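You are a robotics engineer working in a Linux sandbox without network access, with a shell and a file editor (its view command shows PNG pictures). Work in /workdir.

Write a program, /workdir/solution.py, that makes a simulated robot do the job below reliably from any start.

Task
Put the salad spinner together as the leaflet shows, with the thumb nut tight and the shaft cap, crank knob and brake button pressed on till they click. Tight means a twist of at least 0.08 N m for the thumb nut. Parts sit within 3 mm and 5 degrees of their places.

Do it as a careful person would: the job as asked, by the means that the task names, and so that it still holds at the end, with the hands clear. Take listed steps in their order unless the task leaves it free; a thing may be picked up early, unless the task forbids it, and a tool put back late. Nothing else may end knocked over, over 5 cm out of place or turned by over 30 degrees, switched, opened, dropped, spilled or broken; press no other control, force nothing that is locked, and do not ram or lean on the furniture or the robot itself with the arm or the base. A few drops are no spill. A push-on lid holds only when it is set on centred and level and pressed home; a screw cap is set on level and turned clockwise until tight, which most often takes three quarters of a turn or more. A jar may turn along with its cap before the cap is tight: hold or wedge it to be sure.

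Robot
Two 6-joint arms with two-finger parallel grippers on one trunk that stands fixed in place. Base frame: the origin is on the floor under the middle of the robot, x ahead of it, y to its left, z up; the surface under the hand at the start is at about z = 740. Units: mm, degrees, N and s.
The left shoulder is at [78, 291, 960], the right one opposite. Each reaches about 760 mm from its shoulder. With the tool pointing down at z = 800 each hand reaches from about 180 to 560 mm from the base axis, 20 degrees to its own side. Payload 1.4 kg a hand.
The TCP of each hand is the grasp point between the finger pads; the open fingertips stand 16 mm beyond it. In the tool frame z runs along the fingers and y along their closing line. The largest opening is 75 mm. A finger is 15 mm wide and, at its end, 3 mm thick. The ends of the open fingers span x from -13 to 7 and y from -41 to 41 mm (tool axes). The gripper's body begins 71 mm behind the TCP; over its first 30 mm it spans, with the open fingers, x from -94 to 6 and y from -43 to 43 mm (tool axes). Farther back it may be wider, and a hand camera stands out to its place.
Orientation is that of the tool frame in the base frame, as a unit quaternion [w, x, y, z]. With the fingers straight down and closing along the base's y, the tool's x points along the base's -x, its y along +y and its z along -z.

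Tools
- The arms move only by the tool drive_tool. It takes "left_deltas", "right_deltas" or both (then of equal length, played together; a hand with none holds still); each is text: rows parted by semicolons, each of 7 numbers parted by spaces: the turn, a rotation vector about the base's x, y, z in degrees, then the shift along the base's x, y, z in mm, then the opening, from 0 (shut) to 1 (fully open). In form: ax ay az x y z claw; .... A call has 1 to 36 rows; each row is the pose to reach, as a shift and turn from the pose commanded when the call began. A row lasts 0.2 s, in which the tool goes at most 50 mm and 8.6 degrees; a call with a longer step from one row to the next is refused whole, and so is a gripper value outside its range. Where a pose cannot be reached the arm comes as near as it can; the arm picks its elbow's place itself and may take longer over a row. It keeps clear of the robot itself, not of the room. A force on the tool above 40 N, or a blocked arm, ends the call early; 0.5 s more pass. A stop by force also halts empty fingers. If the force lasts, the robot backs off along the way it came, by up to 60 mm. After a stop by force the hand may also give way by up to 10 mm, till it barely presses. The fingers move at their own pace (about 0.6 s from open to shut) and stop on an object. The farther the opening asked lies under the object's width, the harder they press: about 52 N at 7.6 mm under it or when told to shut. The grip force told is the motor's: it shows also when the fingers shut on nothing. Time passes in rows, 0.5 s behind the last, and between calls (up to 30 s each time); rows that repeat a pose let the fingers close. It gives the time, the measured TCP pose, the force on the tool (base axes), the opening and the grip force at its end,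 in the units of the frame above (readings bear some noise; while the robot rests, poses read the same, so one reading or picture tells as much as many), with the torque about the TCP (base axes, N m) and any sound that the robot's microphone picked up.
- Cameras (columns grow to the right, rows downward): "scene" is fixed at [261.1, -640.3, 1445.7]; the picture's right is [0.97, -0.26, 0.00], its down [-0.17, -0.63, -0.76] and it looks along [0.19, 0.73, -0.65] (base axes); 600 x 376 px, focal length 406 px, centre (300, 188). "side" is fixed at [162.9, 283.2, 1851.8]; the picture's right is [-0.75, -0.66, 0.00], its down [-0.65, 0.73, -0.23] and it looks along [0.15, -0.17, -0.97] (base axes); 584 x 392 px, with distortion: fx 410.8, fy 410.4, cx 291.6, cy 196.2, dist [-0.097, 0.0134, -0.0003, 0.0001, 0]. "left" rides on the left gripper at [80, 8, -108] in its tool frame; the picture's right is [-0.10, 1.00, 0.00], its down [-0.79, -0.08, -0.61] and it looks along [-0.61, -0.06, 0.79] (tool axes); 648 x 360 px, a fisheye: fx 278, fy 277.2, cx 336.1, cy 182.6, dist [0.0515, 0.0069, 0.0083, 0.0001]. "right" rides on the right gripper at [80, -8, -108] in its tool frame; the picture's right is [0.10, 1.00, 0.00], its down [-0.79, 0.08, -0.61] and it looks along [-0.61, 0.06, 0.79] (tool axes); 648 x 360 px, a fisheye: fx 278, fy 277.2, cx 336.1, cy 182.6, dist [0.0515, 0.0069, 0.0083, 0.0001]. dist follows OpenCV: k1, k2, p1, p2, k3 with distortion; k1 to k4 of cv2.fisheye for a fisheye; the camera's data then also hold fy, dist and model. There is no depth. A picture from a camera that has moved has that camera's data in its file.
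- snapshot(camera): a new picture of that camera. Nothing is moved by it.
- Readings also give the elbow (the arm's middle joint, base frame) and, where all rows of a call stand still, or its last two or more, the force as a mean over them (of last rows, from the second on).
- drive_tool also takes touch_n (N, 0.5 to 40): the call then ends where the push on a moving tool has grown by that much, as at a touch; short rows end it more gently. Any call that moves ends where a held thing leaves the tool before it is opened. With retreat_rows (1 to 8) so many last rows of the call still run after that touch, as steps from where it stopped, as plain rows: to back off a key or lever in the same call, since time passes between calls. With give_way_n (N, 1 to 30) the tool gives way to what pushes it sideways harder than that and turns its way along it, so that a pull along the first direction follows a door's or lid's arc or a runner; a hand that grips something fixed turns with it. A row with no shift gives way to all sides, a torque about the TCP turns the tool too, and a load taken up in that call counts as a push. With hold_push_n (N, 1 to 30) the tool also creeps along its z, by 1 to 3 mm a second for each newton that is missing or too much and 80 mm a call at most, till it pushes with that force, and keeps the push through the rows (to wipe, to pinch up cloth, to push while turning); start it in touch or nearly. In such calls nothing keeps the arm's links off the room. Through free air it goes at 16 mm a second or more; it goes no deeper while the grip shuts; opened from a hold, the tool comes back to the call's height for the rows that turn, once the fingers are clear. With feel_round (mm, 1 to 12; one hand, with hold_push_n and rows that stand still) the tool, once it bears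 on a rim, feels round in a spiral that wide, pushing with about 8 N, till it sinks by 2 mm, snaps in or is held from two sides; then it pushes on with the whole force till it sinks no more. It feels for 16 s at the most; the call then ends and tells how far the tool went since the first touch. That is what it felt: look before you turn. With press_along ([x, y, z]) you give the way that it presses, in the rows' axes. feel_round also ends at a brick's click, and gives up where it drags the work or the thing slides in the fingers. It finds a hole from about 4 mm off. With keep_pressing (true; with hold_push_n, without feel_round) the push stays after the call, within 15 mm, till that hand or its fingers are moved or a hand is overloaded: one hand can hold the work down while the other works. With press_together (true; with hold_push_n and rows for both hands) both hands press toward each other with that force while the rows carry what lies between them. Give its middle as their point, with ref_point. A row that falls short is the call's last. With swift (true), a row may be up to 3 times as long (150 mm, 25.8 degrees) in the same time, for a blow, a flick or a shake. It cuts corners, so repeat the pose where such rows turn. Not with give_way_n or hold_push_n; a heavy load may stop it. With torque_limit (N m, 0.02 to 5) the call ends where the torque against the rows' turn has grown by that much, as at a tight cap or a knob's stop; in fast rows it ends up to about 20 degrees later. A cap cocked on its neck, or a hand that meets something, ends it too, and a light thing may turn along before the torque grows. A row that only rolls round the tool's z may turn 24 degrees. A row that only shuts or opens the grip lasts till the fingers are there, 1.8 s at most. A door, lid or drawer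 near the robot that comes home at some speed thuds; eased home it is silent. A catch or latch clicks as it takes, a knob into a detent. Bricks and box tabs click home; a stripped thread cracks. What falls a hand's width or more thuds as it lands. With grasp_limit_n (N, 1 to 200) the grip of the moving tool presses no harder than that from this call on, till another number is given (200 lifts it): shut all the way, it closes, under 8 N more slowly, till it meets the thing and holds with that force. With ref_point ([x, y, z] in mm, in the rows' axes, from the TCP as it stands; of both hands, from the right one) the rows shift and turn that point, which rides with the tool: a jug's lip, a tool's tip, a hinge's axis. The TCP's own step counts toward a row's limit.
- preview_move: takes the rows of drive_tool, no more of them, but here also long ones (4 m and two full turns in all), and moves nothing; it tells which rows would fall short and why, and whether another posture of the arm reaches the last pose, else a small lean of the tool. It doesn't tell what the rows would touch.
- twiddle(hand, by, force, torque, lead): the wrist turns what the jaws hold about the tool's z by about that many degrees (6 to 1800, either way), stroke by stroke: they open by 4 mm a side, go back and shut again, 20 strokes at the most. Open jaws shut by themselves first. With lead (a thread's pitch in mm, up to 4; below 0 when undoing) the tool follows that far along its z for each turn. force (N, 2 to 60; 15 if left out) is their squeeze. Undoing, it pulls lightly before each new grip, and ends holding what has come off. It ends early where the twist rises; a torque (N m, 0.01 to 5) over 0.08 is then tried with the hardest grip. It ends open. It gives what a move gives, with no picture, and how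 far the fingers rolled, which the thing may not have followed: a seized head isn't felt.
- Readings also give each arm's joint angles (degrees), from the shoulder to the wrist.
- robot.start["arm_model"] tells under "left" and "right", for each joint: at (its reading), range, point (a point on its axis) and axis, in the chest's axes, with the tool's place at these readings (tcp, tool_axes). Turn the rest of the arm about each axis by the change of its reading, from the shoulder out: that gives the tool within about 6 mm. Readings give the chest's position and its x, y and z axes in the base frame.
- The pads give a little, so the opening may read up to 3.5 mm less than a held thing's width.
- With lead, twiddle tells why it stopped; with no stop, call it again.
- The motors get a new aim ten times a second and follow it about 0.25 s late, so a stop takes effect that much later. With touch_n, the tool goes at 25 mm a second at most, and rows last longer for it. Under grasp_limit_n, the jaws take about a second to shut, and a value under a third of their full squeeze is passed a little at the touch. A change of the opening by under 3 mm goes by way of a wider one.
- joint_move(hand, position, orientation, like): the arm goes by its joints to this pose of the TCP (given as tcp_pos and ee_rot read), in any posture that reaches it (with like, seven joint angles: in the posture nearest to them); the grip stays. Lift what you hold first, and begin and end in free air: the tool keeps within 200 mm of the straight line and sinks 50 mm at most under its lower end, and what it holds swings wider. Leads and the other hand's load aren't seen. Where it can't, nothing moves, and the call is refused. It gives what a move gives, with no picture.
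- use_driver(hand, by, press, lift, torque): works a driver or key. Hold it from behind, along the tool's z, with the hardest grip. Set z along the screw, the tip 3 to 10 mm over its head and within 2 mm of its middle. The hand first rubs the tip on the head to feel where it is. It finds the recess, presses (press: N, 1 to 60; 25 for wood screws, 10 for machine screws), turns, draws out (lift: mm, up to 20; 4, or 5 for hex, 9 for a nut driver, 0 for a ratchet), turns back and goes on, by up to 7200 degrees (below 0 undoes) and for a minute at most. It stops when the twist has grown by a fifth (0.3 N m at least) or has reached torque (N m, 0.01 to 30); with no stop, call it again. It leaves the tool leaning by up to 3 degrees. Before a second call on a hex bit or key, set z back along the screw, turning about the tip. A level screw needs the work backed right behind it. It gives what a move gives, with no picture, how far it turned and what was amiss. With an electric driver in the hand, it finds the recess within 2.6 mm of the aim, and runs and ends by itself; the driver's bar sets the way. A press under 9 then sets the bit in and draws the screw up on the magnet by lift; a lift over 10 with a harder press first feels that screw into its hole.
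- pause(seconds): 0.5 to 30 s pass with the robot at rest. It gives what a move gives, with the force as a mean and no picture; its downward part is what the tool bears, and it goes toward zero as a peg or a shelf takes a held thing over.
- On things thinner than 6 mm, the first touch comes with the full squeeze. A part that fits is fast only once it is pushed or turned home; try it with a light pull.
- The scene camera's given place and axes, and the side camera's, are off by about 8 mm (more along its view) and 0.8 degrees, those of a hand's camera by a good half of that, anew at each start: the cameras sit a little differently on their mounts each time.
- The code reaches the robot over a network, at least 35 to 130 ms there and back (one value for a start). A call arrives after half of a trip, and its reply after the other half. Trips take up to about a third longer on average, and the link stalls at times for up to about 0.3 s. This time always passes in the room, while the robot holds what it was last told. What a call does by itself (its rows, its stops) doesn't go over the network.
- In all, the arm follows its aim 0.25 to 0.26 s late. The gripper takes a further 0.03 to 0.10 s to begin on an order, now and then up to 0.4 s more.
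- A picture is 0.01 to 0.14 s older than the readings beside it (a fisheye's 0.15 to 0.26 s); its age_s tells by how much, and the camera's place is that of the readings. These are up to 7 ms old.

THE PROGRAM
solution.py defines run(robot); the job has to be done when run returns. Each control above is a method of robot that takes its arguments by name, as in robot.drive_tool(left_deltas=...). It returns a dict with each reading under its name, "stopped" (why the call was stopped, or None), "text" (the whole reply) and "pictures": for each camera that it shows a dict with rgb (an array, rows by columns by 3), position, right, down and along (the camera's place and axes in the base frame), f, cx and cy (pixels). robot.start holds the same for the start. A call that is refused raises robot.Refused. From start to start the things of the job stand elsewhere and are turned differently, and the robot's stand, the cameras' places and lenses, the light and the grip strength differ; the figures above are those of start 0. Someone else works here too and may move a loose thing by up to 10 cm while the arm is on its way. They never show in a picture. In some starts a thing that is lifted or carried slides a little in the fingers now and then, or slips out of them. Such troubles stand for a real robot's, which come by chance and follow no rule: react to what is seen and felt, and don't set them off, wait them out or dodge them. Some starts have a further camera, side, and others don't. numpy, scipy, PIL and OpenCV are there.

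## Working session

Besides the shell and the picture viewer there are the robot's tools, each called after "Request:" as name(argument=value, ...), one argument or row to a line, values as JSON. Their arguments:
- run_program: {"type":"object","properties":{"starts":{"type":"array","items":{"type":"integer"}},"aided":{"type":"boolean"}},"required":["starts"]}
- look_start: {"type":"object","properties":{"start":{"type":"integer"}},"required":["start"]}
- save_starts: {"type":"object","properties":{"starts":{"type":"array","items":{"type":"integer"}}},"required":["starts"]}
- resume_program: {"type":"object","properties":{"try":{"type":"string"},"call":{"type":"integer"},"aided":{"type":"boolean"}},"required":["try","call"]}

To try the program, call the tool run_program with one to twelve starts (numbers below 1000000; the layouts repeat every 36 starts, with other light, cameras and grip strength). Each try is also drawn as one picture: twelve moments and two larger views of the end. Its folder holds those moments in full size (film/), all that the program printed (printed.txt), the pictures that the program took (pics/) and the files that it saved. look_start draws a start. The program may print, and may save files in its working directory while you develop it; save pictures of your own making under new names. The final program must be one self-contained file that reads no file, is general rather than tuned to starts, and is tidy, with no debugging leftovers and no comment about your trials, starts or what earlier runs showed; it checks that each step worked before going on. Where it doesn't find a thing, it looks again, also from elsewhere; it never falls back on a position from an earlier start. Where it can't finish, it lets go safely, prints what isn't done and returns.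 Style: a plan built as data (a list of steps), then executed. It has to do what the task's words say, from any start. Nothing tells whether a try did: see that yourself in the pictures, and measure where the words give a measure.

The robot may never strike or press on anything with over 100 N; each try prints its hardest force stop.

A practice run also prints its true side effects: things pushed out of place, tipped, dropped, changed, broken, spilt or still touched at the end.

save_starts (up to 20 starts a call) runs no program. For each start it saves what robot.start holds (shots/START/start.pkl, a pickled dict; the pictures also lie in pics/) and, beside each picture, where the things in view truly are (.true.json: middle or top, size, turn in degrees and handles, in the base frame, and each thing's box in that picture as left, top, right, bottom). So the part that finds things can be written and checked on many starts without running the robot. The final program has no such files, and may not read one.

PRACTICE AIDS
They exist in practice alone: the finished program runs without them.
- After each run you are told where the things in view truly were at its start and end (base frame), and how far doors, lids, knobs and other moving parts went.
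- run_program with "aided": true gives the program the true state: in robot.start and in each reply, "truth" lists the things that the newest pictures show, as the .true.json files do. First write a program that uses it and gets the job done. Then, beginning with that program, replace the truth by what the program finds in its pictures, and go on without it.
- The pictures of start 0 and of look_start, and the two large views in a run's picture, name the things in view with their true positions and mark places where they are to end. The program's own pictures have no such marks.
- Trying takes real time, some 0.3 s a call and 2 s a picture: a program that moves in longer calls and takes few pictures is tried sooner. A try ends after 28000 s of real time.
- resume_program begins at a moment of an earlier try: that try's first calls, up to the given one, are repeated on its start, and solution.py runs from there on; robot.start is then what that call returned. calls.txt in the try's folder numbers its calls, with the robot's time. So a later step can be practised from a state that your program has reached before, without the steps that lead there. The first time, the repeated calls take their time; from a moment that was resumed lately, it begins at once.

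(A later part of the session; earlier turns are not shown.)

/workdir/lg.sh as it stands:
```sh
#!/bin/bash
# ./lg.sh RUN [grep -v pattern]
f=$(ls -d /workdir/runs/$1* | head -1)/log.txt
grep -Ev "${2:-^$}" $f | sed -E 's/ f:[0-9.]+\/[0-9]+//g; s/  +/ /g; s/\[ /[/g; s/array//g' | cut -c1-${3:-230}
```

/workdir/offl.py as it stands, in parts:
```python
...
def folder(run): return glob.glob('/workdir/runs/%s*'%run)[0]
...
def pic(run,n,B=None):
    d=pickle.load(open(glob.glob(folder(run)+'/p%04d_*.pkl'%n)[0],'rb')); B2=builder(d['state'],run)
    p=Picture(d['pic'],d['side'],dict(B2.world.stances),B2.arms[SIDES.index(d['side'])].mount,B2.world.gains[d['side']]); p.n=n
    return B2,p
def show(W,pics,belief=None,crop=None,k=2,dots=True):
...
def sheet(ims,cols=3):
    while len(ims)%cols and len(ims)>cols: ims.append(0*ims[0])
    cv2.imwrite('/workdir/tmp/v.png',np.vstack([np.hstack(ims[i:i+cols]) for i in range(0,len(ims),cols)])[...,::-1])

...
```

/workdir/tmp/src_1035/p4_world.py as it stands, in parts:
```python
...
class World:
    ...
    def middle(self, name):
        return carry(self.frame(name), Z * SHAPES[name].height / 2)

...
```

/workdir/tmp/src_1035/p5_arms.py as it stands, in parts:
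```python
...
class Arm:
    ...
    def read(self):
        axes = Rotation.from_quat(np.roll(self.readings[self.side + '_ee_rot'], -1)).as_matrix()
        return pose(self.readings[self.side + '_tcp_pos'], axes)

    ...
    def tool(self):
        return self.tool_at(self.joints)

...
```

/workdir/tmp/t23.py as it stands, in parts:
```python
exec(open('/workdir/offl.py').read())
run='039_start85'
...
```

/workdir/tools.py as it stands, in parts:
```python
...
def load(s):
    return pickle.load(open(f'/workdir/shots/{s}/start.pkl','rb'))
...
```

```bash
cd /workdir; for s in 136 83; do echo "=== $s"; ./lg.sh 040_start$s "update|settled|search|watch|stroke|fingers" 190 | sed -n '/checkpoint knob/,$p'; done; for s in 128 94 73 78 75; do echo "=== $s"; ./lg.sh 040_start$s "update|settled|search|watch|stroke|fingers" 190 | sed -n '/checkpoint knob/,/checkpoint button/p' | grep -E "pin |press|heard|TROUBLE"; done
```

```text
=== 136
[512 2173s] == checkpoint knob call 512
[512 2173s] pin 0 habit 0 lead 0.00 wheel E[609.8 -29.6 862.3] y-146 t0.7 
[515 2180s] pin 1 habit 0 lead 8.04 wheel E[609.9 -29.6 862.4] y-121 t0.7 
[521 2194s] choose knob 0.77 lead 0.37
[521 2194s] hole knob 2 2.40 axis [-0. 0.01 1. ]
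[521 2194s] located knob E[417.6 -385.4 768.6] y0 t0.4 
[521 2194s] move knob right last cost 3.49 site (0, 0, 20) pick [-4. 25. 128. 3. 119. 46.] pitch 37 goal [597. -51. 862.] [21. 56. 46. 44. 72. -28.] pitch 37 tilt 1 yaw 111
[523 2200s] hole knob 3 2.56 axis [0. 0.01 1. ]
[528 2212s] took knob E[420.3 -385.5 810.3] y-0 t0.6 w 17.00
[534 2235s] pin 2 habit 2.50 lead 13.16 wheel E[610.2 -29.7 862.3] y-121 t0.8 
[534 2235s] in hand knob E[599.2 -50.1 923.2] y111 t0.4 miss [1.8 1. 45.7] | wheel E[610.2 -29.7 862.3] y-121 t0.8 
[538 2248s] pin 2 habit 2.50 lead 12.19 wheel E[610.3 -29.9 862.4] y-121 t0.8 
[538 2248s] in hand knob E[597.8 -52. 898.7] y111 t1.0 miss [0.3 -1. 21.2] | wheel E[610.3 -29.9 862.4] y-121 t0.8 
[542 2264s] press 3 {} off [3.6 2.4 12.5] F [5.1, 2.4, 3.3] w 17.00 
[546 2274s] pin 2 habit 2.50 lead 13.36 wheel E[610.9 -29.3 862.5] y-121 t0.8 
[546 2274s] in hand knob E[600.2 -46.9 896. ] y110 t0.7 miss [2.2 4. 18.3] | wheel E[610.9 -29.3 862.5] y-121 t0.8 
[554 2300s] pin 2 habit 2.50 lead 11.87 wheel E[610.8 -29.3 862.5] y-121 t0.8 
[554 2300s] in hand knob E[597.6 -53.1 897.2] y110 t1.2 miss [-0.6 -2.6 19.6] | wheel E[610.8 -29.3 862.5] y-121 t0.8 
[560 2317s] pin 2 habit 2.50 lead 13.33 wheel E[610.8 -29.4 862.5] y-121 t0.7 
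[560 2318s] in hand knob E[596.4 -49.2 897.6] y110 t1.1 miss [-1.7 1.7 19.9] | wheel E[610.8 -29.4 862.5] y-121 t0.7 
[564 2330s] pin 2 habit 2.50 lead 10.64 wheel E[610.8 -29.5 862.6] y-121 t0.7 
[564 2330s] in hand knob E[599.1 -52.6 898.6] y110 t1.1 miss [1. -1.8 20.9] | wheel E[610.8 -29.5 862.6] y-121 t0.7 
[572 2356s] pin 2 habit 2.50 lead 13.45 wheel E[610.8 -29.5 862.6] y-121 t0.7 
[572 2356s] in hand knob E[596.9 -48.4 897.8] y111 t0.7 miss [-1.1 2.5 20.1] | wheel E[610.8 -29.5 862.6] y-121 t0.7 
[577 2376s] press 3 {} off [4.1 1.8 11.8] F [2.6, -0.1, 3.1] w 17.00 
[581 2387s] pin 2 habit 2.50 lead 12.51 wheel E[611. -29.6 862.6] y-121 t0.7 
[581 2387s] in hand knob E[602.4 -51.8 898.5] y110 t1.0 miss [4.3 -0.5 20.7] | wheel E[611. -29.6 862.6] y-121 t0.7 
[589 2413s] pin 2 habit 2.50 lead 10.19 wheel E[610.9 -29.5 862.6] y-121 t0.6 
[589 2414s] in hand knob E[598.5 -52.9 898.3] y110 t1.0 miss [0.1 -2. 20.5] | wheel E[610.9 -29.5 862.6] y-121 t0.6 
[593 2423s] pin 2 habit 2.50 lead 13.47 wheel E[610.9 -29.5 862.6] y-121 t0.6 
[593 2423s] in hand knob E[596.8 -49.1 896.8] y110 t0.6 miss [-1.4 2. 19.1] | wheel E[610.9 -29.5 862.6] y-121 t0.6 
[601 2446s] pin 2 habit 2.50 lead 9.71 wheel E[610.8 -29.5 862.6] y-121 t0.6 
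[601 2446s] in hand knob E[599.4 -54. 897.4] y110 t1.0 miss [1.1 -3. 19.6] | wheel E[610.8 -29.5 862.6] y-121 t0.6 
[605 2457s] pin 2 habit 2.50 lead 13.47 wheel E[610.7 -29.5 862.6] y-121 t0.6 
[605 2457s] in hand knob E[596.6 -49.2 899.4] y110 t0.5 miss [-1.4 1.9 21.5] | wheel E[610.8 -29.5 862.7] y-121 t0.6 
[613 2487s] press 3 {} off [5.8 2.7 11.3] F [0.6, 0.9, 2.2] w 17.00 
[615 2492s] TROUBLE the knob does not go on
[624 2518s] pin 0 habit 0 lead 0.00 wheel E[610.8 -29.5 862.7] y-121 t0.6 
[627 2526s] pin 1 habit 0 lead 10.32 wheel E[611.1 -29.3 862.6] y-121 t0.6 
[656 2604s] choose knob 0.21 lead 0.03
[656 2604s] TROUBLE the knob was not found
[656 2604s] pin 0 habit 0 lead 0.00 wheel E[610.7 -28.5 862.5] y-121 t0.7 
[659 2611s] pin 1 habit 0 lead 1.33 wheel E[610.7 -28.5 862.5] y-121 t0.7 
[667 2633s] pin 2 habit 0 lead 10.99 wheel E[610.5 -28.7 862.5] y-120 t0.7 
[681 2670s] choose knob 0.20 lead 0.06
[692 2700s] choose knob 0.78 lead 0.36
[692 2700s] hole knob 2 1.34 axis [0. -0. 1.]
[692 2700s] located knob E[437.2 92.8 767.9] y0 t0.2 
[692 2700s] move knob right last cost 4.79 site (0, 0, 20) pick [46. 48. 88. 5. 89. -2.] pitch 37 goal [598. -51. 862.] [23. 53. 52. 38. 81. -14.] pitch 36 tilt 1 yaw -9
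[698 2718s] hole knob 3 1.76 axis [0. -0. 1.]
[703 2730s] took knob E[437.5 95.7 808.7] y0 t0.2 w 17.20
[709 2753s] pin 2 habit 2.50 lead 13.94 wheel E[610.7 -29.2 862.5] y-121 t0.6 
[709 2754s] in hand knob E[601.6 -51.3 926.3] y-8 t0.6 miss [3.8 -0.5 48.6] | wheel E[610.7 -29.2 862.5] y-121 t0.6 
[715 2771s] pin 2 habit 2.50 lead 13.14 wheel E[610.8 -29.2 862.5] y-121 t0.6 
[715 2771s] in hand knob E[599.4 -52.2 898.3] y-9 t1.2 miss [1.1 -1.6 20.6] | wheel E[610.8 -29.2 862.5] y-121 t0.6 
[719 2791s] reply ['heard: snap']
[719 2791s] press 3 {} off [2.1 0.8 -2. ] F [-0.4, -0.9, 3.8] w 17.20 
[724 2803s] choose knob 0.73 lead 0.74
[724 2803s] checked wheel knob E[599. -49.1 877.7] y-11 t0.6 
[724 2803s] == checkpoint button call 724
[731 2825s] choose button 0.82 lead 0.32
[731 2825s] turned over button
[731 2825s] hole button 2 1.60 axis [0. -0. -1.]
[731 2825s] located button E[339. 67.9 749.2] y0 t179.7 
[731 2827s] move button left relay cost 87.20 site (0, 0, 7) pick [56. 68. 68. 71. 115. -39.] pitch 37 goal [408. -59. 767.] [45. 41. 112. -20. 88. 2.] pitch 47 tilt 96 yaw 46
[734 2838s] hole button 3 2.58 axis [0. -0.01 -1. ]
[739 2849s] took button E[336.3 69. 782.6] y-0 t179.8 w 24.80
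[752 2896s] choose button 0.82 lead 0.44
[752 2896s] turned over button
[752 2896s] hole button 2 0.63 axis [0.7 -0.71 0.02]
[754 2903s] hole button 3 1.22 axis [0.7 -0.71 0.02]
[754 2903s] located button E[409.2 -59.1 765.3] y-53 t89.1 
[754 2903s] move button right last cost 6.95 site (0, 0, 9) pick [16. 70. 57. 72. 56. 53.] pitch 38 goal [539. -9. 851.] [31. 35. 97. -5. 90. -2.] pitch 51 tilt 0 yaw 30
[758 2915s] hole button 4 0.83 axis [0.7 -0.71 0.02]
[763 2927s] took button E[409.6 -59.1 803.5] y-35 t89.0 w 25.00
[769 2953s] in hand button E[537.4 -8.3 919.4] y30 t2.3 miss [-1.7 0.7 61.8] | lid E[594.1 14.2 860.6] y-67 t0.2 
[773 2967s] in hand button E[538. -10.2 871.6] y30 t0.8 miss [-0.9 -1.1 14. ] | lid E[594.1 14.2 860.6] y-67 t0.2 
[780 3004s] press 3 {} off [-0. 0.5 1.4] F [-2.3, -1.3, 3.8] w 25.00 
[782 3023s] reply ['heard: snap']
[782 3023s] press 14 {'ff': 1} off [0.3 -0.6 0.6] F [-0.7, 0.3, -0.1] w 25.00 
[786 3034s] choose button 0.79 lead 0.78
[786 3035s] checked lid button E[538.8 -8.2 857.6] y29 t0.2 
[786 3035s] clearing
[793 3055s] END pics 169 cpu 150.47
=== 83
[482 2064s] == checkpoint knob call 482
[482 2064s] pin 0 habit 0 lead 0.00 wheel E[575.1 68.6 862.9] y162 t0.5 
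[484 2070s] pin 1 habit 0 lead 0.27 wheel E[575.8 69. 862.8] y-62 t0.4 
[491 2091s] pin 2 habit 0 lead 1.39 wheel E[575.5 68.1 862.8] y-6 t0.4 
[493 2096s] pin 3 habit 0 lead 6.12 wheel E[575.2 67.6 862.8] y-6 t0.4 
[499 2114s] choose knob 0.74 lead 0.39
[499 2114s] hole knob 2 2.40 axis [0. 0. 1.]
[499 2114s] located knob E[358.9 -290.1 768.4] y-0 t0.3 
[499 2115s] move knob left last cost 9.51 site (0, 0, 27) pick [63. 70. 48. 16. 93. 0.] pitch 47 goal [600. 64. 862.] [25. 44. 74. 19. 99. 6.] pitch 47 tilt 0 yaw 45
[505 2135s] hole knob 3 2.40 axis [0. 0. 1.]
[511 2146s] took knob E[356.1 -290.1 802.1] y-0 t0.7 w 16.60
[517 2170s] pin 2 habit 2.50 lead 1.67 wheel E[575.4 67.2 862.8] y-7 t0.3 
[517 2171s] choose knob 0.62 lead 0.23
[517 2171s] in hand knob E[602.5 62.1 928.1] y46 t1.3 miss [2.3 -1.9 50.5] | wheel E[575.4 67.3 862.8] y-7 t0.3 
[524 2191s] pin 2 habit 2.50 lead 1.55 wheel E[575.4 67.2 862.8] y132 t0.3 
[524 2191s] in hand knob E[601.7 66.2 898.4] y46 t1.9 miss [43. -20.1 20.6] | wheel E[575.4 67.2 862.8] y132 t0.3 
[524 2191s] TROUBLE the seat is not where it was
[531 2218s] pin 2 habit 2.50 lead 0.88 wheel E[575.3 67.2 862.7] y132 t0.3 
[531 2218s] in hand knob E[557. 84.8 924.8] y34 t0.3 miss [-1.7 -1. 47.1] | wheel E[575.4 67.2 862.7] y132 t0.3 
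[536 2230s] pin 2 habit 2.50 lead 2.89 wheel E[575.3 67.1 862.7] y132 t0.3 
[536 2230s] in hand knob E[559.3 87.4 899.1] y34 t1.1 miss [0.4 1.4 21.3] | wheel E[575.3 67.1 862.7] y132 t0.3 
[542 2253s] press 3 {} off [5. -3.2 -1.4] F [-1.1, 1.3, 2.8] w 16.60 
[544 2269s] press 14 {'ff': 1} off [5.7 -3.4 -1. ] F [-2.2, 0.1, 1.0] w 16.60 
[545 2286s] press 19 {'ff': 1} off [6.3 -2.7 -1.4] F [-4.1, 1.7, -0.3] w 16.60 
[546 2302s] press 26 {'ff': 1} off [6.8 -3. -1.2] F [-1.9, 0.9, 2.0] w 16.60 
[549 2312s] pin 2 habit 2.50 lead 0.09 wheel E[577.6 65.1 862.8] y132 t0.3 
[549 2312s] in hand knob E[564.9 81.8 894.6] y34 t0.2 miss [4.1 -1.8 16.7] | wheel E[577.6 65.1 862.8] y132 t0.3 
[557 2344s] pin 2 habit 2.50 lead 0.52 wheel E[577.7 65. 862.8] y132 t0.3 
[557 2344s] in hand knob E[560.6 83.6 900.1] y34 t1.0 miss [-0.4 0.3 22.3] | wheel E[577.7 65. 862.8] y132 t0.3 
[559 2354s] press 3 {} off [4.1 -1.9 -1. ] F [-0.5, 0.0, 1.4] w 16.60 
[561 2371s] press 14 {'ff': 1} off [4.3 -1.8 -0.6] F [-2.8, 1.0, -0.6] w 16.60 
[562 2386s] press 19 {'ff': 1} off [5.3 -2. -0.9] F [-1.2, 0.8, 2.2] w 16.60 
[563 2403s] press 26 {'ff': 1} off [5.7 -2.6 -1.3] F [-2.3, 0.7, 3.4] w 16.60 
[566 2413s] pin 2 habit 2.50 lead 0.49 wheel E[578.6 64.5 862.8] y132 t0.2 
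[566 2413s] in hand knob E[565.4 81.5 897.3] y34 t0.8 miss [4. -1.4 19.4] | wheel E[578.6 64.5 862.8] y132 t0.2 
[570 2434s] pin 2 habit 2.50 lead 1.98 wheel E[578.6 64.5 862.8] y132 t0.2 
[570 2435s] in hand knob E[562.4 84.4 898.1] y34 t0.6 miss [0.6 1.6 20.2] | wheel E[578.6 64.5 862.8] y132 t0.2 
[575 2457s] press 3 {} off [1.8 -4.4 -1.3] F [-1.7, 1.2, 2.9] w 16.60 
[577 2477s] press 14 {'ff': 1} off [2.7 -2.8 -1.1] F [-2.6, 0.2, -0.3] w 16.60 
[578 2496s] press 19 {'ff': 1} off [2.7 -3.6 -0.9] F [-2.2, 1.6, 2.2] w 16.60 
[579 2513s] press 26 {'ff': 1} off [2.6 -4.7 -1.1] F [1.6, -0.4, 1.0] w 16.60 
[580 2516s] TROUBLE the knob does not go on
[587 2542s] pin 0 habit 0 lead 0.00 wheel E[578.6 64.5 862.8] y132 t0.2 
[589 2549s] pin 1 habit 0 lead 1.47 wheel E[579.2 66.6 862.8] y-7 t0.2 
[597 2574s] pin 2 habit 0 lead 2.20 wheel E[579.3 66.7 862.6] y-7 t0.3 
[599 2580s] pin 3 habit 0 lead 6.28 wheel E[578.9 65.7 862.6] y-7 t0.3 
[605 2596s] choose knob 0.69 lead 0.34
[605 2596s] hole knob 2 2.40 axis [0. 0. 1.]
[605 2596s] located knob E[421.3 -103.4 767.7] y-0 t0.2 
[605 2596s] move knob left last cost 2.92 site (0, 0, 20) pick [48. 49. 87. 9. 93. 1.] pitch 37 goal [604. 63. 862.] [25. 55. 49. 42. 97. 6.] pitch 37 tilt 0 yaw 30
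[611 2617s] hole knob 3 2.45 axis [0. 0. 1.]
[615 2628s] took knob E[419.8 -103.5 806.7] y0 t0.0 w 16.90
[621 2653s] pin 2 habit 2.50 lead 1.30 wheel E[579. 65.8 862.6] y-7 t0.3 
[621 2653s] in hand knob E[604.1 61.5 931.1] y30 t2.5 miss [0.9 -1.7 53.5] | wheel E[579. 65.8 862.6] y-7 t0.3 
[624 2661s] pin 2 habit 2.50 lead 1.12 wheel E[579. 65.7 862.6] y-7 t0.3 
[624 2661s] in hand knob E[604.8 64.9 899.8] y31 t0.7 miss [0.9 2.3 22.3] | wheel E[579. 65.7 862.6] y-7 t0.3 
[629 2676s] pin 2 habit 2.50 lead 0.92 wheel E[579.1 65.7 862.7] y-7 t0.4 
[629 2676s] in hand knob E[603.3 62.3 899.5] y30 t0.9 miss [-0.3 -0.4 22. ] | wheel E[579.1 65.7 862.7] y-7 t0.4 
[631 2689s] press 3 {} off [5.1 -2.4 12.1] F [0.5, -0.2, 2.2] w 17.30 
[635 2699s] pin 2 habit 2.50 lead 1.00 wheel E[579.1 65.5 862.6] y-7 t0.4 
[635 2699s] in hand knob E[608.1 58.2 897.4] y30 t1.3 miss [4.5 -4.7 19.9] | wheel E[579.1 65.5 862.6] y-7 t0.4 
[640 2718s] pin 2 habit 2.50 lead 0.81 wheel E[579.1 65.5 862.6] y-7 t0.4 
[640 2718s] in hand knob E[604.5 62.7 898.4] y31 t0.4 miss [0.5 0. 21. ] | wheel E[579.1 65.5 862.6] y-7 t0.4 
[642 2734s] press 3 {} off [-0.2 -1.6 0.1] F [0.2, 0.0, 2.6] w 17.30 
[644 2750s] reply ['heard: snap']
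[644 2750s] press 14 {'ff': 1} off [-0.5 -0.6 -0.9] F [-6.7, 2.9, -0.7] w 17.30 
[648 2760s] choose knob 0.77 lead 0.77
[648 2760s] checked wheel knob E[603.6 61.7 877.4] y28 t0.4 
[648 2760s] == checkpoint button call 648
[656 2784s] choose button 0.75 lead 0.33
[656 2784s] hole button 2 1.76 axis [-0. -0. 1.]
[656 2784s] located button E[388.6 159.8 759.6] y-0 t0.1 
[656 2784s] move button left last cost 1.56 site (0, 0, 9) pick [23. 31. 116. 20. 93. 6.] pitch 16 goal [504. 65. 851.] [28. 54. 50. 62. 91. -4.] pitch 16 tilt 0 yaw -15
[659 2792s] hole button 3 1.95 axis [-0. 0. 1.]
[665 2806s] took button E[392.9 160.4 794.3] y0 t0.4 w 24.80
[671 2828s] in hand button E[501.8 66.6 912.9] y-15 t1.6 miss [-2. 2. 55.1] | lid E[550.8 101.9 860.6] y-52 t0.3 
[676 2844s] in hand button E[504. 65. 873.8] y-15 t0.7 miss [0.4 0.3 16.1] | lid E[550.8 101.9 860.6] y-52 t0.3 
[678 2854s] press 3 {} off [0.4 0.5 1.2] F [1.5, -1.6, 4.2] w 24.80 
[680 2868s] reply ['heard: snap']
[680 2868s] press 14 {'ff': 1} off [0.1 0.8 -0.1] F [-4.4, 1.5, -0.8] w 24.80 
[684 2879s] choose button 0.76 lead 0.75
[684 2879s] checked lid button E[503.6 64.3 857.7] y-14 t0.3 
[684 2879s] clearing
[690 2901s] END pics 146 cpu 131.80
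=== 128
[478 1813s] pin 0 habit 0 lead 0.00 wheel E[523.3 -33.3 862.5] y-171 t1.0 
[480 1820s] pin 1 habit 0 lead 9.83 wheel E[523.8 -35.1 862.5] y-171 t1.0 
[498 1879s] pin 2 habit 2.50 lead 15.97 wheel E[523.7 -33.6 862.7] y-171 t0.8 
[502 1893s] pin 2 habit 2.50 lead 14.87 wheel E[523.8 -33.4 862.7] y-171 t0.8 
[505 1913s] reply ['heard: snap']
[505 1913s] press 3 {} off [1.3 0.2 -1.2] F [0.8, 0.3, 2.1] w 16.80 
=== 94
[422 1592s] pin 0 habit 0 lead 0.00 wheel E[432.2 116.7 863. ] y19 t0.2 
[425 1600s] pin 1 habit 0 lead 2.96 wheel E[432.5 116.8 862.8] y19 t0.1 
[429 1611s] pin 2 habit 0 lead 3.05 wheel E[432.4 116.7 862.9] y19 t0.1 
[432 1620s] pin 3 habit 0 lead 4.79 wheel E[432.5 116.7 863. ] y19 t0.1 
[459 1704s] pin 2 habit 2.50 lead 1.45 wheel E[432.5 117.2 863. ] y19 t0.1 
[463 1716s] pin 2 habit 2.50 lead 1.60 wheel E[432.5 117.1 863. ] y19 t0.2 
[466 1732s] reply ['heard: snap']
[466 1732s] press 3 {} off [0.2 -0.8 -0.6] F [1.2, -1.3, 4.3] w 17.20 
=== 73
[446 1672s] pin 0 habit 0 lead 0.00 wheel E[519.6 153.1 862.2] y-51 t0.4 
[449 1681s] pin 1 habit 0 lead 1.10 wheel E[519.4 152.3 862.4] y171 t0.3 
[452 1693s] pin 2 habit 0 lead 0.60 wheel E[519.1 152.2 862.5] y-37 t0.3 
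[455 1702s] pin 3 habit 0 lead 0.71 wheel E[519.1 152. 862.4] y-51 t0.3 
[458 1712s] pin 4 habit 0 lead 0.18 wheel E[519. 151.7 862.5] y-52 t0.3 
[462 1725s] pin 5 habit 0 lead 3.92 wheel E[518.9 151.7 862.5] y-51 t0.3 
[489 1814s] pin 2 habit 2.50 lead 1.82 wheel E[519. 151.6 862.5] y-51 t0.3 
[492 1823s] pin 2 habit 2.50 lead 1.65 wheel E[519. 151.7 862.5] y-51 t0.3 
[497 1839s] pin 2 habit 2.50 lead 1.85 wheel E[519. 151.7 862.5] y-51 t0.3 
[505 1871s] pin 2 habit 2.50 lead 1.82 wheel E[519.1 151.7 862.5] y-51 t0.3 
[508 1880s] pin 2 habit 2.50 lead 1.78 wheel E[519.1 151.7 862.5] y-51 t0.3 
[515 1913s] press 3 {} off [0.5 -0.1 -0.3] F [0.3, 0.9, 2.8] w 17.10 
[517 1929s] press 14 {'ff': 1} off [0.4 0.3 -0.3] F [-2.4, 1.6, 0.4] w 17.10 
[518 1943s] press 19 {'ff': 1} off [0.2 -0.1 -0.7] F [-2.5, 0.7, 2.2] w 17.10 
[519 1956s] reply ['heard: snap']
[519 1956s] press 26 {'ff': 1} off [0.2 0.4 -1. ] F [-5.7, 1.7, 2.4] w 17.10 
=== 78
[654 2458s] pin 0 habit 0 lead 0.00 wheel E[658.2 -33.1 862.9] y169 t0.2 
[657 2465s] pin 1 habit 0 lead 9.30 wheel E[658.1 -32.3 863.1] y173 t0.2 
[678 2521s] pin 2 habit 2.50 lead 14.94 wheel E[658.8 -33.4 863.1] y173 t0.2 
[686 2549s] pin 2 habit 2.50 lead 14.00 wheel E[658.7 -33.2 863.1] y173 t0.3 
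[688 2564s] reply ['heard: snap']
[688 2564s] press 3 {} off [3.2 1.8 -1.8] F [2.5, 0.9, 4.0] w 17.10 
=== 75
[484 1914s] pin 0 habit 0 lead 0.00 wheel E[506.5 -40.2 863. ] y94 t0.4 
[486 1920s] pin 1 habit 0 lead 0.84 wheel E[506.5 -40.2 862.8] y81 t0.4 
[489 1931s] pin 2 habit 0 lead 1.14 wheel E[506. -40. 863.] y81 t0.3 
[496 1951s] pin 3 habit 0 lead 8.49 wheel E[506.2 -40.6 862.8] y95 t0.3 
[523 2041s] pin 2 habit 2.50 lead 7.73 wheel E[506.3 -40.6 862.8] y95 t0.3 
[530 2067s] pin 2 habit 2.50 lead 5.19 wheel E[506.2 -40.4 862.8] y95 t0.4 
[538 2095s] pin 2 habit 2.50 lead 4.19 wheel E[506.2 -40.4 862.7] y95 t0.4 
[541 2110s] reply ['heard: snap']
[541 2110s] press 3 {} off [0.2 -1.1 -1. ] F [2.0, -0.6, -0.1] w 16.50 
```

```bash
cd /workdir; ls runs/040_start84/p04[4-9]*.pkl runs/040_start136/p05[3-7]*.pkl runs/040_start83/p05[1-3]*.pkl | xargs -n1 basename | tr '\n' ' '; cat > tmp/t30.py <<'E'
exec(open('/workdir/offl.py').read())
ims=[]
for run,ns in (('040_start84',(445,446,448,449,467,468,472,473)),):
    for n in ns:
        if not glob.glob(folder(run)+'/p%04d_*.pkl'%n): continue
        B,p=pic(run,n)
        im=show(B.world,[p],crop=B.world.middle('wheel')+10*Z,k=4,dots=False)[0]
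        cv2.putText(im,'%s %d %s'%(run,n,p.side),(5,20),0,.6,(255,255,0),2)
        ims.append(im)
sheet(ims,3)
E
python3 tmp/t30.py
```

```text
p0533_right.pkl p0534_left.pkl p0537_right.pkl p0538_left.pkl p0545_right.pkl p0546_left.pkl p0553_right.pkl p0554_left.pkl p0559_right.pkl p0560_left.pkl p0563_right.pkl p0564_left.pkl p0571_right.pkl p0572_left.pkl p0516_left.pkl p0517_right.pkl p0523_left.pkl p0524_right.pkl p0530_left.pkl p0531_right.pkl p0535_left.pkl p0536_right.pkl p0442_left.pkl p0446_left.pkl p0449_left.pkl p0453_right.pkl p0456_right.pkl p0458_right.pkl p0467_right.pkl p0468_left.pkl p0472_right.pkl p0473_left.pkl p0479_right.pkl p0480_left.pkl p0486_right.pkl p0487_left.pkl p0493_right.pkl p0494_left.pkl 
```

View /workdir/tmp/v.png

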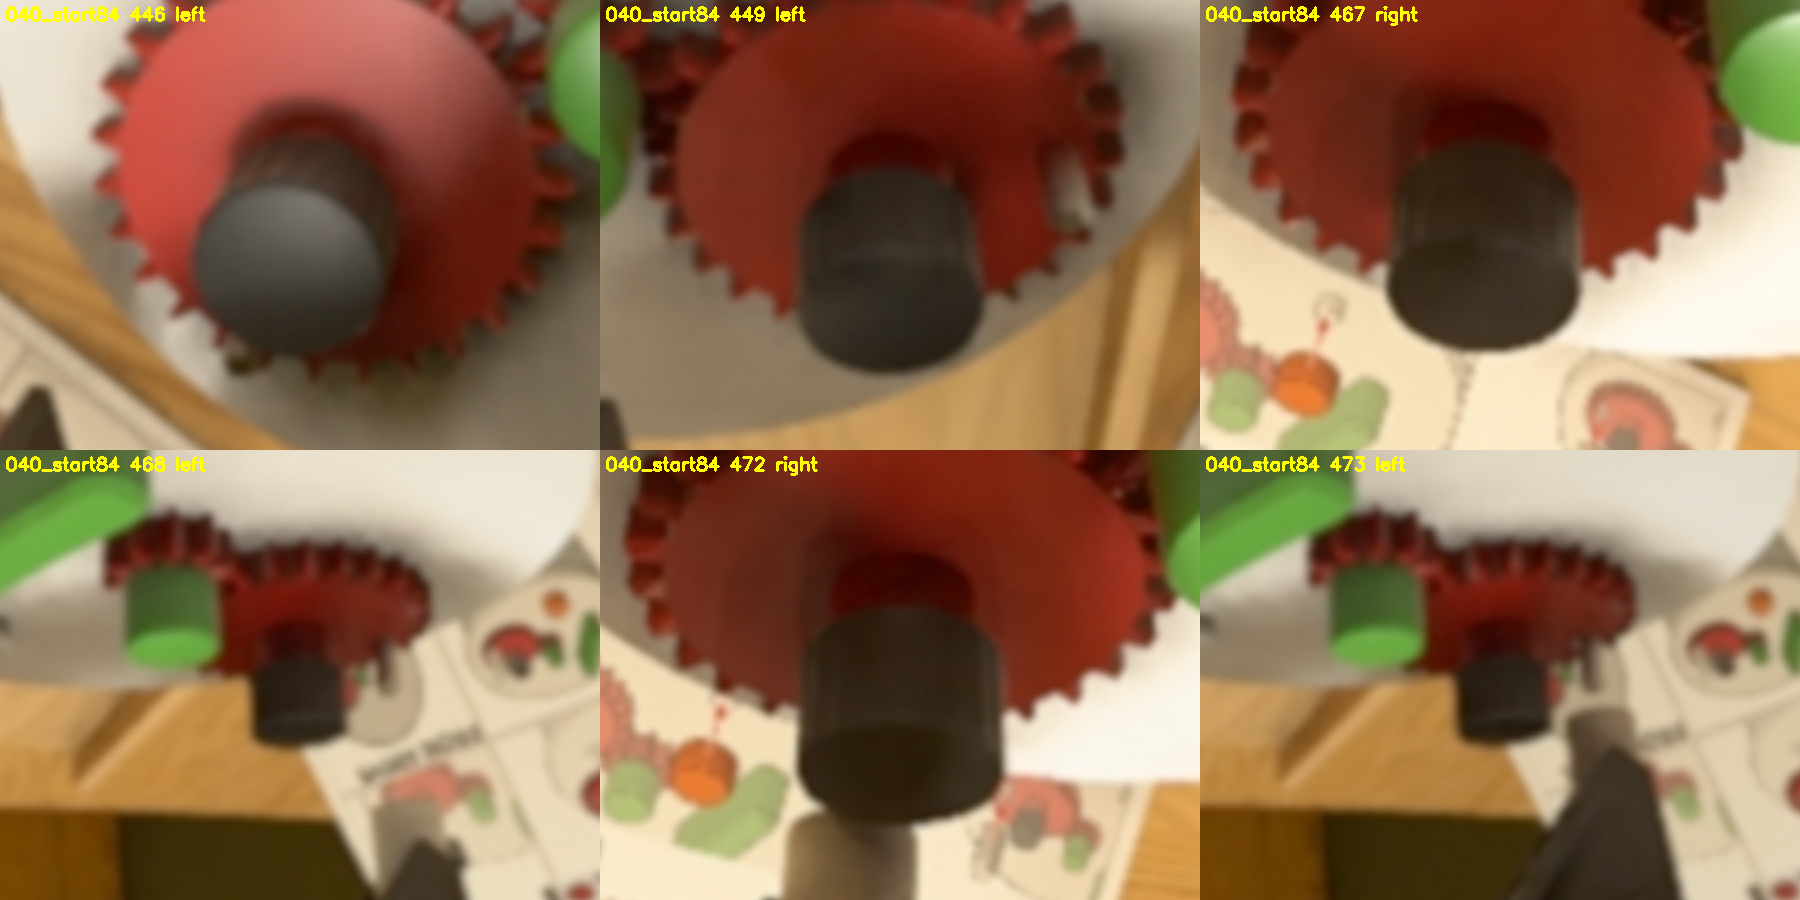

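```bash
cd /workdir; ./lg.sh 040_start136 "search|watch|stroke|fingers|pin " 200 | sed -n '/checkpoint knob/,/does not go on/p' | cut -c1-190; cat > tmp/t31.py <<'E'
exec(open('/workdir/offl.py').read())
C=pickle.load(open(folder('040_start136')+'/calls.pkl','rb'))
for n,name,kw,r in C:
    if 534<=n<=578: print(n,name,np.array(r['right_tcp_pos']),np.array(r['right_joint angles']),r['right_contact_force'],{k:v for k,v in kw.items() if 'deltas' not in k and k not in('position','orientation','like')})
E
python3 tmp/t31.py
```

```text
[512 2173s] == checkpoint knob call 512
[515 2180s] update ['r'] lid:0.77/66 wheel:0.70/87 gear:0.67/25 cap:0.72/40 nut:0.61/47
[518 2186s] update ['r'] lid:0.70/32 disc:0.03/19 basket:0.72/40 board:0.74/27 wheel:0.67/106 nut:0.74/35
[521 2193s] update ['r'] board:0.74/21
[521 2194s] choose knob 0.77 lead 0.37
[521 2194s] hole knob 2 2.40 axis [-0. 0.01 1. ]
[521 2194s] located knob E[417.6 -385.4 768.6] y0 t0.4 
[521 2194s] move knob right last cost 3.49 site (0, 0, 20) pick [-4. 25. 128. 3. 119. 46.] pitch 37 goal [597. -51. 862.] [21. 56. 46. 44. 72. -28.] pitch 37 tilt 1 yaw 111
[523 2200s] update ['r'] board:0.68/17 knob:0.68/39
[523 2200s] hole knob 3 2.56 axis [0. 0.01 1. ]
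[525 2205s] settled [-0.3 0.2 0.3] trim [-0.1 -0.23 -0.24 0.22 -0.11 -0.12]
[528 2212s] took knob E[420.3 -385.5 810.3] y-0 t0.6 w 17.00
[534 2235s] update ['r', 'l'] lid:0.83/287 board:0.86/75 wheel:0.72/156 gear:0.80/51 cap:0.84/75 nut:0.64/86
[534 2235s] in hand knob E[599.2 -50.1 923.2] y111 t0.4 miss [1.8 1. 45.7] | wheel E[610.2 -29.7 862.3] y-121 t0.8 
[536 2244s] settled [-0.2 0.5 0.3] trim [0. 0.16 -0.54 0.23 0.11 0.06]
[538 2248s] update ['r', 'l'] lid:0.88/282 basket:0.50/15 board:0.84/76 wheel:0.71/155 gear:0.81/49 cap:0.86/74 nut:0.64/54
[538 2248s] in hand knob E[597.8 -52. 898.7] y111 t1.0 miss [0.3 -1. 21.2] | wheel E[610.3 -29.9 862.4] y-121 t0.8 
[540 2255s] settled [-0.2 -0. -0.5] trim [0.13 -0.2 0.24 -0.34 0.17 0.01]
[542 2264s] press 3 {} off [3.6 2.4 12.5] F [5.1, 2.4, 3.3] w 17.00 
[546 2274s] update ['r', 'l'] lid:0.89/283 basket:0.37/10 board:0.76/75 wheel:0.70/152 gear:0.81/49 cap:0.86/74 nut:0.65/54
[546 2274s] in hand knob E[600.2 -46.9 896. ] y110 t0.7 miss [2.2 4. 18.3] | wheel E[610.9 -29.3 862.5] y-121 t0.8 
[552 2297s] settled [-1.1 -0.2 -1.4] trim [0.08 0.04 -0.15 -0.1 0.12 -0.05]
[554 2300s] update ['r', 'l'] lid:0.88/283 basket:0.46/16 board:0.80/76 wheel:0.71/147 gear:0.79/50 cap:0.85/74 nut:0.64/54
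[554 2300s] in hand knob E[597.6 -53.1 897.2] y110 t1.2 miss [-0.6 -2.6 19.6] | wheel E[610.8 -29.3 862.5] y-121 t0.8 
[558 2313s] settled [-0.5 -0.2 -1.5] trim [0.11 0.2 0.01 0.03 -0.01 -0.08]
[560 2317s] update ['r', 'l'] lid:0.88/283 basket:0.37/13 board:0.82/76 wheel:0.69/152 gear:0.79/50 cap:0.85/74 nut:0.62/53
[560 2318s] in hand knob E[596.4 -49.2 897.6] y110 t1.1 miss [-1.7 1.7 19.9] | wheel E[610.8 -29.4 862.5] y-121 t0.7 
[562 2326s] settled [0.1 0.2 0.1] trim [0.04 -0.16 0.29 -0.3 0.08 -0.09]
[564 2330s] update ['r', 'l'] lid:0.89/283 basket:0.50/13 board:0.78/76 wheel:0.70/148 gear:0.80/49 cap:0.86/74 nut:0.70/56
[564 2330s] in hand knob E[599.1 -52.6 898.6] y110 t1.1 miss [1. -1.8 20.9] | wheel E[610.8 -29.5 862.6] y-121 t0.7 
[570 2351s] settled [-0.2 0.5 -1.2] trim [0.1 0.14 0.15 -0.33 -0.02 -0.01]
[572 2356s] update ['r', 'l'] lid:0.88/283 basket:0.46/12 board:0.81/76 wheel:0.70/152 gear:0.79/50 cap:0.83/74 nut:0.64/55
[572 2356s] in hand knob E[596.9 -48.4 897.8] y111 t0.7 miss [-1.1 2.5 20.1] | wheel E[610.8 -29.5 862.6] y-121 t0.7 
[575 2366s] settled [-0.2 -0.2 -1. ] trim [-0.04 -0.14 0.43 -0.42 -0.06 0.04]
[577 2376s] press 3 {} off [4.1 1.8 11.8] F [2.6, -0.1, 3.1] w 17.00 
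[581 2387s] update ['r', 'l'] lid:0.89/283 basket:0.34/10 board:0.85/74 wheel:0.69/150 gear:0.78/49 cap:0.83/74 nut:0.69/64
[581 2387s] in hand knob E[602.4 -51.8 898.5] y110 t1.0 miss [4.3 -0.5 20.7] | wheel E[611. -29.6 862.6] y-121 t0.7 
[587 2410s] settled [-0.4 -0.1 -0.4] trim [0.07 0.17 -0.14 -0.19 0.17 0.11]
[589 2413s] update ['r', 'l'] lid:0.89/283 basket:0.43/14 board:0.88/76 wheel:0.71/150 gear:0.82/50 cap:0.86/74 nut:0.71/55
[589 2414s] in hand knob E[598.5 -52.9 898.3] y110 t1.0 miss [0.1 -2. 20.5] | wheel E[610.9 -29.5 862.6] y-121 t0.6 
[591 2419s] settled [-0.5 -0.2 -1.9] trim [0.12 -0.24 0.69 -0.8 -0.07 0.07]
[593 2423s] update ['r', 'l'] lid:0.88/284 basket:0.38/13 board:0.87/76 wheel:0.70/153 gear:0.81/50 cap:0.82/74 nut:0.68/52
[593 2423s] in hand knob E[596.8 -49.1 896.8] y110 t0.6 miss [-1.4 2. 19.1] | wheel E[610.9 -29.5 862.6] y-121 t0.6 
[599 2443s] settled [0.2 -1. -1.1] trim [0.01 -0.15 -0.04 -0.11 -0.02 -0.01]
[601 2446s] update ['r', 'l'] lid:0.90/283 basket:0.43/15 board:0.86/76 wheel:0.73/148 gear:0.81/50 cap:0.84/74 nut:0.71/57
[601 2446s] in hand knob E[599.4 -54. 897.4] y110 t1.0 miss [1.1 -3. 19.6] | wheel E[610.8 -29.5 862.6] y-121 t0.6 
[603 2454s] settled [-0.4 0.1 0.1] trim [0.08 -0.28 0.28 -0.33 -0.21 0.16]
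[605 2457s] update ['r', 'l'] lid:0.89/284 basket:0.33/11 board:0.86/75 wheel:0.71/153 gear:0.80/50 cap:0.83/74 nut:0.68/55
[605 2457s] in hand knob E[596.6 -49.2 899.4] y110 t0.5 miss [-1.4 1.9 21.5] | wheel E[610.8 -29.5 862.7] y-121 t0.6 
[611 2477s] settled [0.2 0.3 1.5] trim [0.05 -0.26 0.2 -0.4 0.19 0.11]
[613 2487s] press 3 {} off [5.8 2.7 11.3] F [0.6, 0.9, 2.2] w 17.00 
[615 2492s] TROUBLE the knob does not go onTraceback (most recent call last):
  File "/workdir/tmp/t31.py", line 4, in <module>
    if 534<=n<=578: print(n,name,np.array(r['right_tcp_pos']),np.array(r['right_joint angles']),r['right_contact_force'],{k:v for k,v in kw.items() if 'deltas' not in k and k not in('position','orientation','like')})
                                          ~^^^^^^^^^^^^^^^^^
KeyError: 'right_tcp_pos'
```

```bash
cd /workdir; cat > tmp/t31.py <<'E'
exec(open('/workdir/offl.py').read())
np.set_printoptions(precision=2,suppress=True,linewidth=220)
C=pickle.load(open(folder('040_start136')+'/calls.pkl','rb'))
for n,name,kw,r in C:
    if 534<=n<=578 and 'right_tcp_pos' in r: print(n,name,np.array(r['right_tcp_pos']),np.array(r['right_joint angles']),r['right_contact_force'],{k:v for k,v in kw.items() if 'deltas' not in k and k not in('position','orientation','like')})
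for n in (537,545,553,559,563,571,580,588,592,600,604):
    B,p=pic('040_start136',n); a=B.arms[1]
    print(n,a.joints,'read',a.read[:3,3],'tool',a.tool[:3,3],'stray',B.world.belief[B.world.stances['right'].stray], 'rest',B.world.bodies['knob'].rest[:3,3],'lead',a.lead)
E
python3 tmp/t31.py
```

```text
535 drive_tool [596.6 -58.4 912.9] [ 21.1  56.8   0.   40.1  50.3  72.  -27.8] [0.6, -0.6, -0.5] {}
536 drive_tool [597.6 -57.8 915. ] [ 21.2  57.2   0.   39.   50.9  72.1 -27.6] [1.3, 0.6, -0.7] {}
539 drive_tool [598.1 -58.9 915.1] [ 20.9  57.4   0.   38.7  51.   71.4 -27.1] [1.0, 0.2, 0.1] {}
540 drive_tool [597.3 -57.5 914.3] [ 21.1  56.5   0.   40.6  49.7  71.7 -27.3] [0.0, -0.6, -0.5] {}
541 drive_tool [596.9 -56.9 907.1] [ 21.1  56.2   0.   42.8  47.8  71.6 -26.9] [-0.7, -0.4, -0.7] {}
542 drive_tool [600.4 -56.3 906.4] [ 21.   54.8   0.   46.4  43.9  71.3 -26.9] [5.1, 2.4, 3.3] {'hold_push_n': 3, 'press_along': [0.003953297523532388, -0.037973632916055045, -0.9992709215430242]}
543 joint_move [600.3 -56.4 906.6] [ 20.9  54.9   0.   46.2  44.1  71.3 -26.9] [-6.4, -1.6, -1.6] {'hand': 'right'}
544 drive_tool [600.1 -55.7 912.6] [ 21.   55.5   0.   43.4  46.4  71.3 -26.9] [-3.8, -1.0, -0.7] {}
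547 drive_tool [597.6 -59.6 915.2] [ 20.9  55.4   0.   42.5  48.3  71.8 -27.2] [1.6, 0.3, -0.8] {}
548 drive_tool [597.6 -58.9 914.6] [ 20.9  55.6   0.   42.5  48.3  71.5 -27.2] [1.9, 0.7, -0.3] {}
549 drive_tool [597.9 -60.4 914. ] [ 20.7  55.1   0.   43.6  47.4  71.4 -27.2] [2.0, -0.5, 0.7] {}
550 drive_tool [599.1 -59.4 915.9] [ 20.8  55.5   0.   42.3  48.1  71.5 -27.1] [6.3, 2.7, 1.2] {}
551 drive_tool [598.5 -60.1 917.5] [ 20.7  55.8   0.   41.5  49.   71.3 -27.4] [-0.5, -0.3, -0.1] {}
552 drive_tool [597.1 -59.7 913.9] [ 20.8  55.2   0.   43.3  47.8  71.6 -27.1] [2.3, 0.6, 1.3] {}
555 drive_tool [597.9 -58.1 915.8] [ 20.9  54.6   0.   44.4  46.5  71.6 -26.7] [0.9, 0.3, 0.4] {}
556 drive_tool [598.2 -57.8 917.9] [ 20.9  54.8   0.   43.4  47.4  71.5 -26.9] [0.7, -0.1, -0.9] {}
557 drive_tool [598.2 -57.  916.1] [ 20.9  54.7   0.   44.1  46.6  71.2 -26.8] [-1.4, 0.6, 0.3] {}
558 drive_tool [597.  -57.8 913.8] [ 20.9  54.9   0.   44.1  47.   71.3 -26.7] [0.3, -0.7, -0.9] {}
561 drive_tool [597.2 -58.4 911.7] [ 21.   56.    0.   42.3  48.4  71.7 -27.1] [2.2, 0.2, -0.3] {}
562 drive_tool [598.7 -59.1 915.2] [ 20.9  55.7   0.   42.1  48.4  71.6 -27.3] [1.5, -0.5, 0.4] {}
565 drive_tool [597.4 -59.9 914.1] [ 20.9  54.5   0.   44.7  46.7  71.9 -27.3] [1.1, 0.4, -0.3] {}
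566 drive_tool [598.8 -57.6 914.7] [ 21.1  55.5   0.   42.8  47.6  71.8 -27.1] [2.1, 1.4, -0.1] {}
567 drive_tool [596.9 -55.8 917.5] [ 21.1  55.1   0.   42.9  47.8  71.4 -27. ] [-0.3, -0.1, -0.2] {}
568 drive_tool [596.7 -57.4 915. ] [ 21.1  54.5   0.   44.5  46.7  71.8 -27.1] [2.2, 0.9, 0.1] {}
569 drive_tool [598.2 -58.6 918.2] [ 20.9  54.7   0.   43.5  47.4  71.7 -27.3] [-1.6, -0.1, 0.2] {}
570 drive_tool [597.4 -57.1 914.2] [ 21.1  54.9   0.   43.9  46.9  71.7 -27.2] [0.7, 1.2, 0.8] {}
573 drive_tool [597.7 -58.7 914.5] [ 20.9  55.5   0.   42.6  48.1  71.5 -27.8] [-0.4, 0.2, 0.4] {}
574 drive_tool [599.  -58.4 914.1] [ 21.1  55.4   0.   42.9  47.6  72.4 -27.3] [1.9, 0.5, 0.7] {}
575 drive_tool [598.3 -59.7 914.2] [ 20.9  55.5   0.   42.7  48.   71.7 -27.4] [1.9, -0.4, 0.2] {}
576 drive_tool [597.3 -60.  907.5] [ 20.9  55.1   0.   44.9  46.3  71.7 -27.4] [1.7, 0.0, 0.8] {}
577 drive_tool [601.7 -58.3 906. ] [ 20.9  53.7   0.   48.8  41.8  71.7 -27.3] [2.6, -0.1, 3.1] {'hold_push_n': 3, 'press_along': [-0.007986250974135068, -0.01045695815223885, -0.9999134321635939]}
578 joint_move [602.  -58.9 906.1] [ 20.8  53.6   0.   48.9  41.7  71.7 -27.3] [-3.6, -0.7, -0.8] {'hand': 'right'}
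537 [ 21.19  57.13  39.06  50.86  72.16 -27.54] read [597.6 -57.8 915. ] tool [591.31 -58.29 912.23] stray [-0.11 -0.09 -0.01  0.1   0.05 -0.04] rest [ 9.27  0.18 29.63] lead [ 0.18 -0.45  0.3  -0.2   0.2   0.2 ]
545 [ 21.01  55.53  43.36  46.5   71.32 -26.79] read [600.1 -55.7 912.6] tool [593.98 -57.13 909.56] stray [-0.21 -0.08  0.    0.14 -0.02 -0.06] rest [ 9.15  0.05 29.89] lead [ 0.    0.45 -0.3   0.2   0.    0.  ]
553 [ 20.86  55.19  43.29  47.82  71.65 -27.05] read [597.1 -59.7 913.9] tool [590.32 -59.7  910.95] stray [-0.07 -0.08  0.01  0.11 -0.06 -0.07] rest [ 8.92  0.14 30.42] lead [ 0.18 -0.45  0.3  -0.2   0.2   0.2 ]
559 [ 20.94  54.83  44.19  46.87  71.36 -26.75] read [597.  -57.8 913.8] tool [590.75 -59.55 910.81] stray [-0.25 -0.08  0.02  0.15 -0.07 -0.04] rest [ 9.05  0.05 30.32] lead [-0.18 -0.45  0.3  -0.2   0.2   0.2 ]
563 [ 20.85  55.8   41.91  48.5   71.54 -27.34] read [598.7 -59.1 915.2] tool [591.55 -59.   912.37] stray [-0.07 -0.09  0.    0.16 -0.12 -0.02] rest [ 9.08  0.09 30.08] lead [ 0.18 -0.45  0.3  -0.2   0.2   0.2 ]
571 [ 21.13  54.87  44.01  46.92  71.75 -27.21] read [597.4 -57.1 914.2] tool [591.2  -58.79 911.13] stray [-0.24 -0.07  0.    0.11 -0.06 -0.01] rest [ 9.15  0.27 30.12] lead [-0.18 -0.45  0.3  -0.2   0.2   0.2 ]
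580 [ 20.74  53.72  46.69  43.87  71.64 -27.41] read [601.9 -59.4 914.6] tool [594.9  -59.25 911.45] stray [-0.06 -0.07 -0.01  0.11 -0.07  0.02] rest [ 9.04  0.3  30.19] lead [ 0.   0.  -0.3  0.2  0.   0. ]
588 [ 21.    55.23  43.11  47.71  71.95 -27.28] read [598.  -58.9 914.7] tool [591.43 -59.58 911.85] stray [-0.13 -0.07 -0.02  0.09 -0.02 -0.02] rest [ 9.14  0.32 30.09] lead [ 0.18 -0.45  0.3  -0.2   0.2   0.2 ]
592 [ 20.94  54.16  45.74  45.52  71.39 -26.89] read [597.4 -57.8 913.3] tool [591.19 -59.58 910.33] stray [-0.24 -0.07 -0.01  0.12 -0.02 -0.05] rest [ 9.26  0.2  30.01] lead [-0.18 -0.45  0.3  -0.2   0.2   0.2 ]
600 [ 20.67  55.03  43.72  47.1   71.53 -27.07] read [599.1 -60.7 914.2] tool [591.91 -60.54 911.18] stray [-0.05 -0.07  0.01  0.12 -0.05 -0.07] rest [ 9.18  0.24 30.08] lead [ 0.18 -0.45  0.3  -0.2   0.2   0.2 ]
604 [ 20.96  53.76  46.03  45.33  71.56 -26.65] read [597.4 -57.9 915.7] tool [590.94 -59.28 912.43] stray [-0.21 -0.05  0.02  0.09 -0.04 -0.05] rest [ 9.21  0.24 30.08] lead [-0.18 -0.45  0.3  -0.2   0.2   0.2 ]
```

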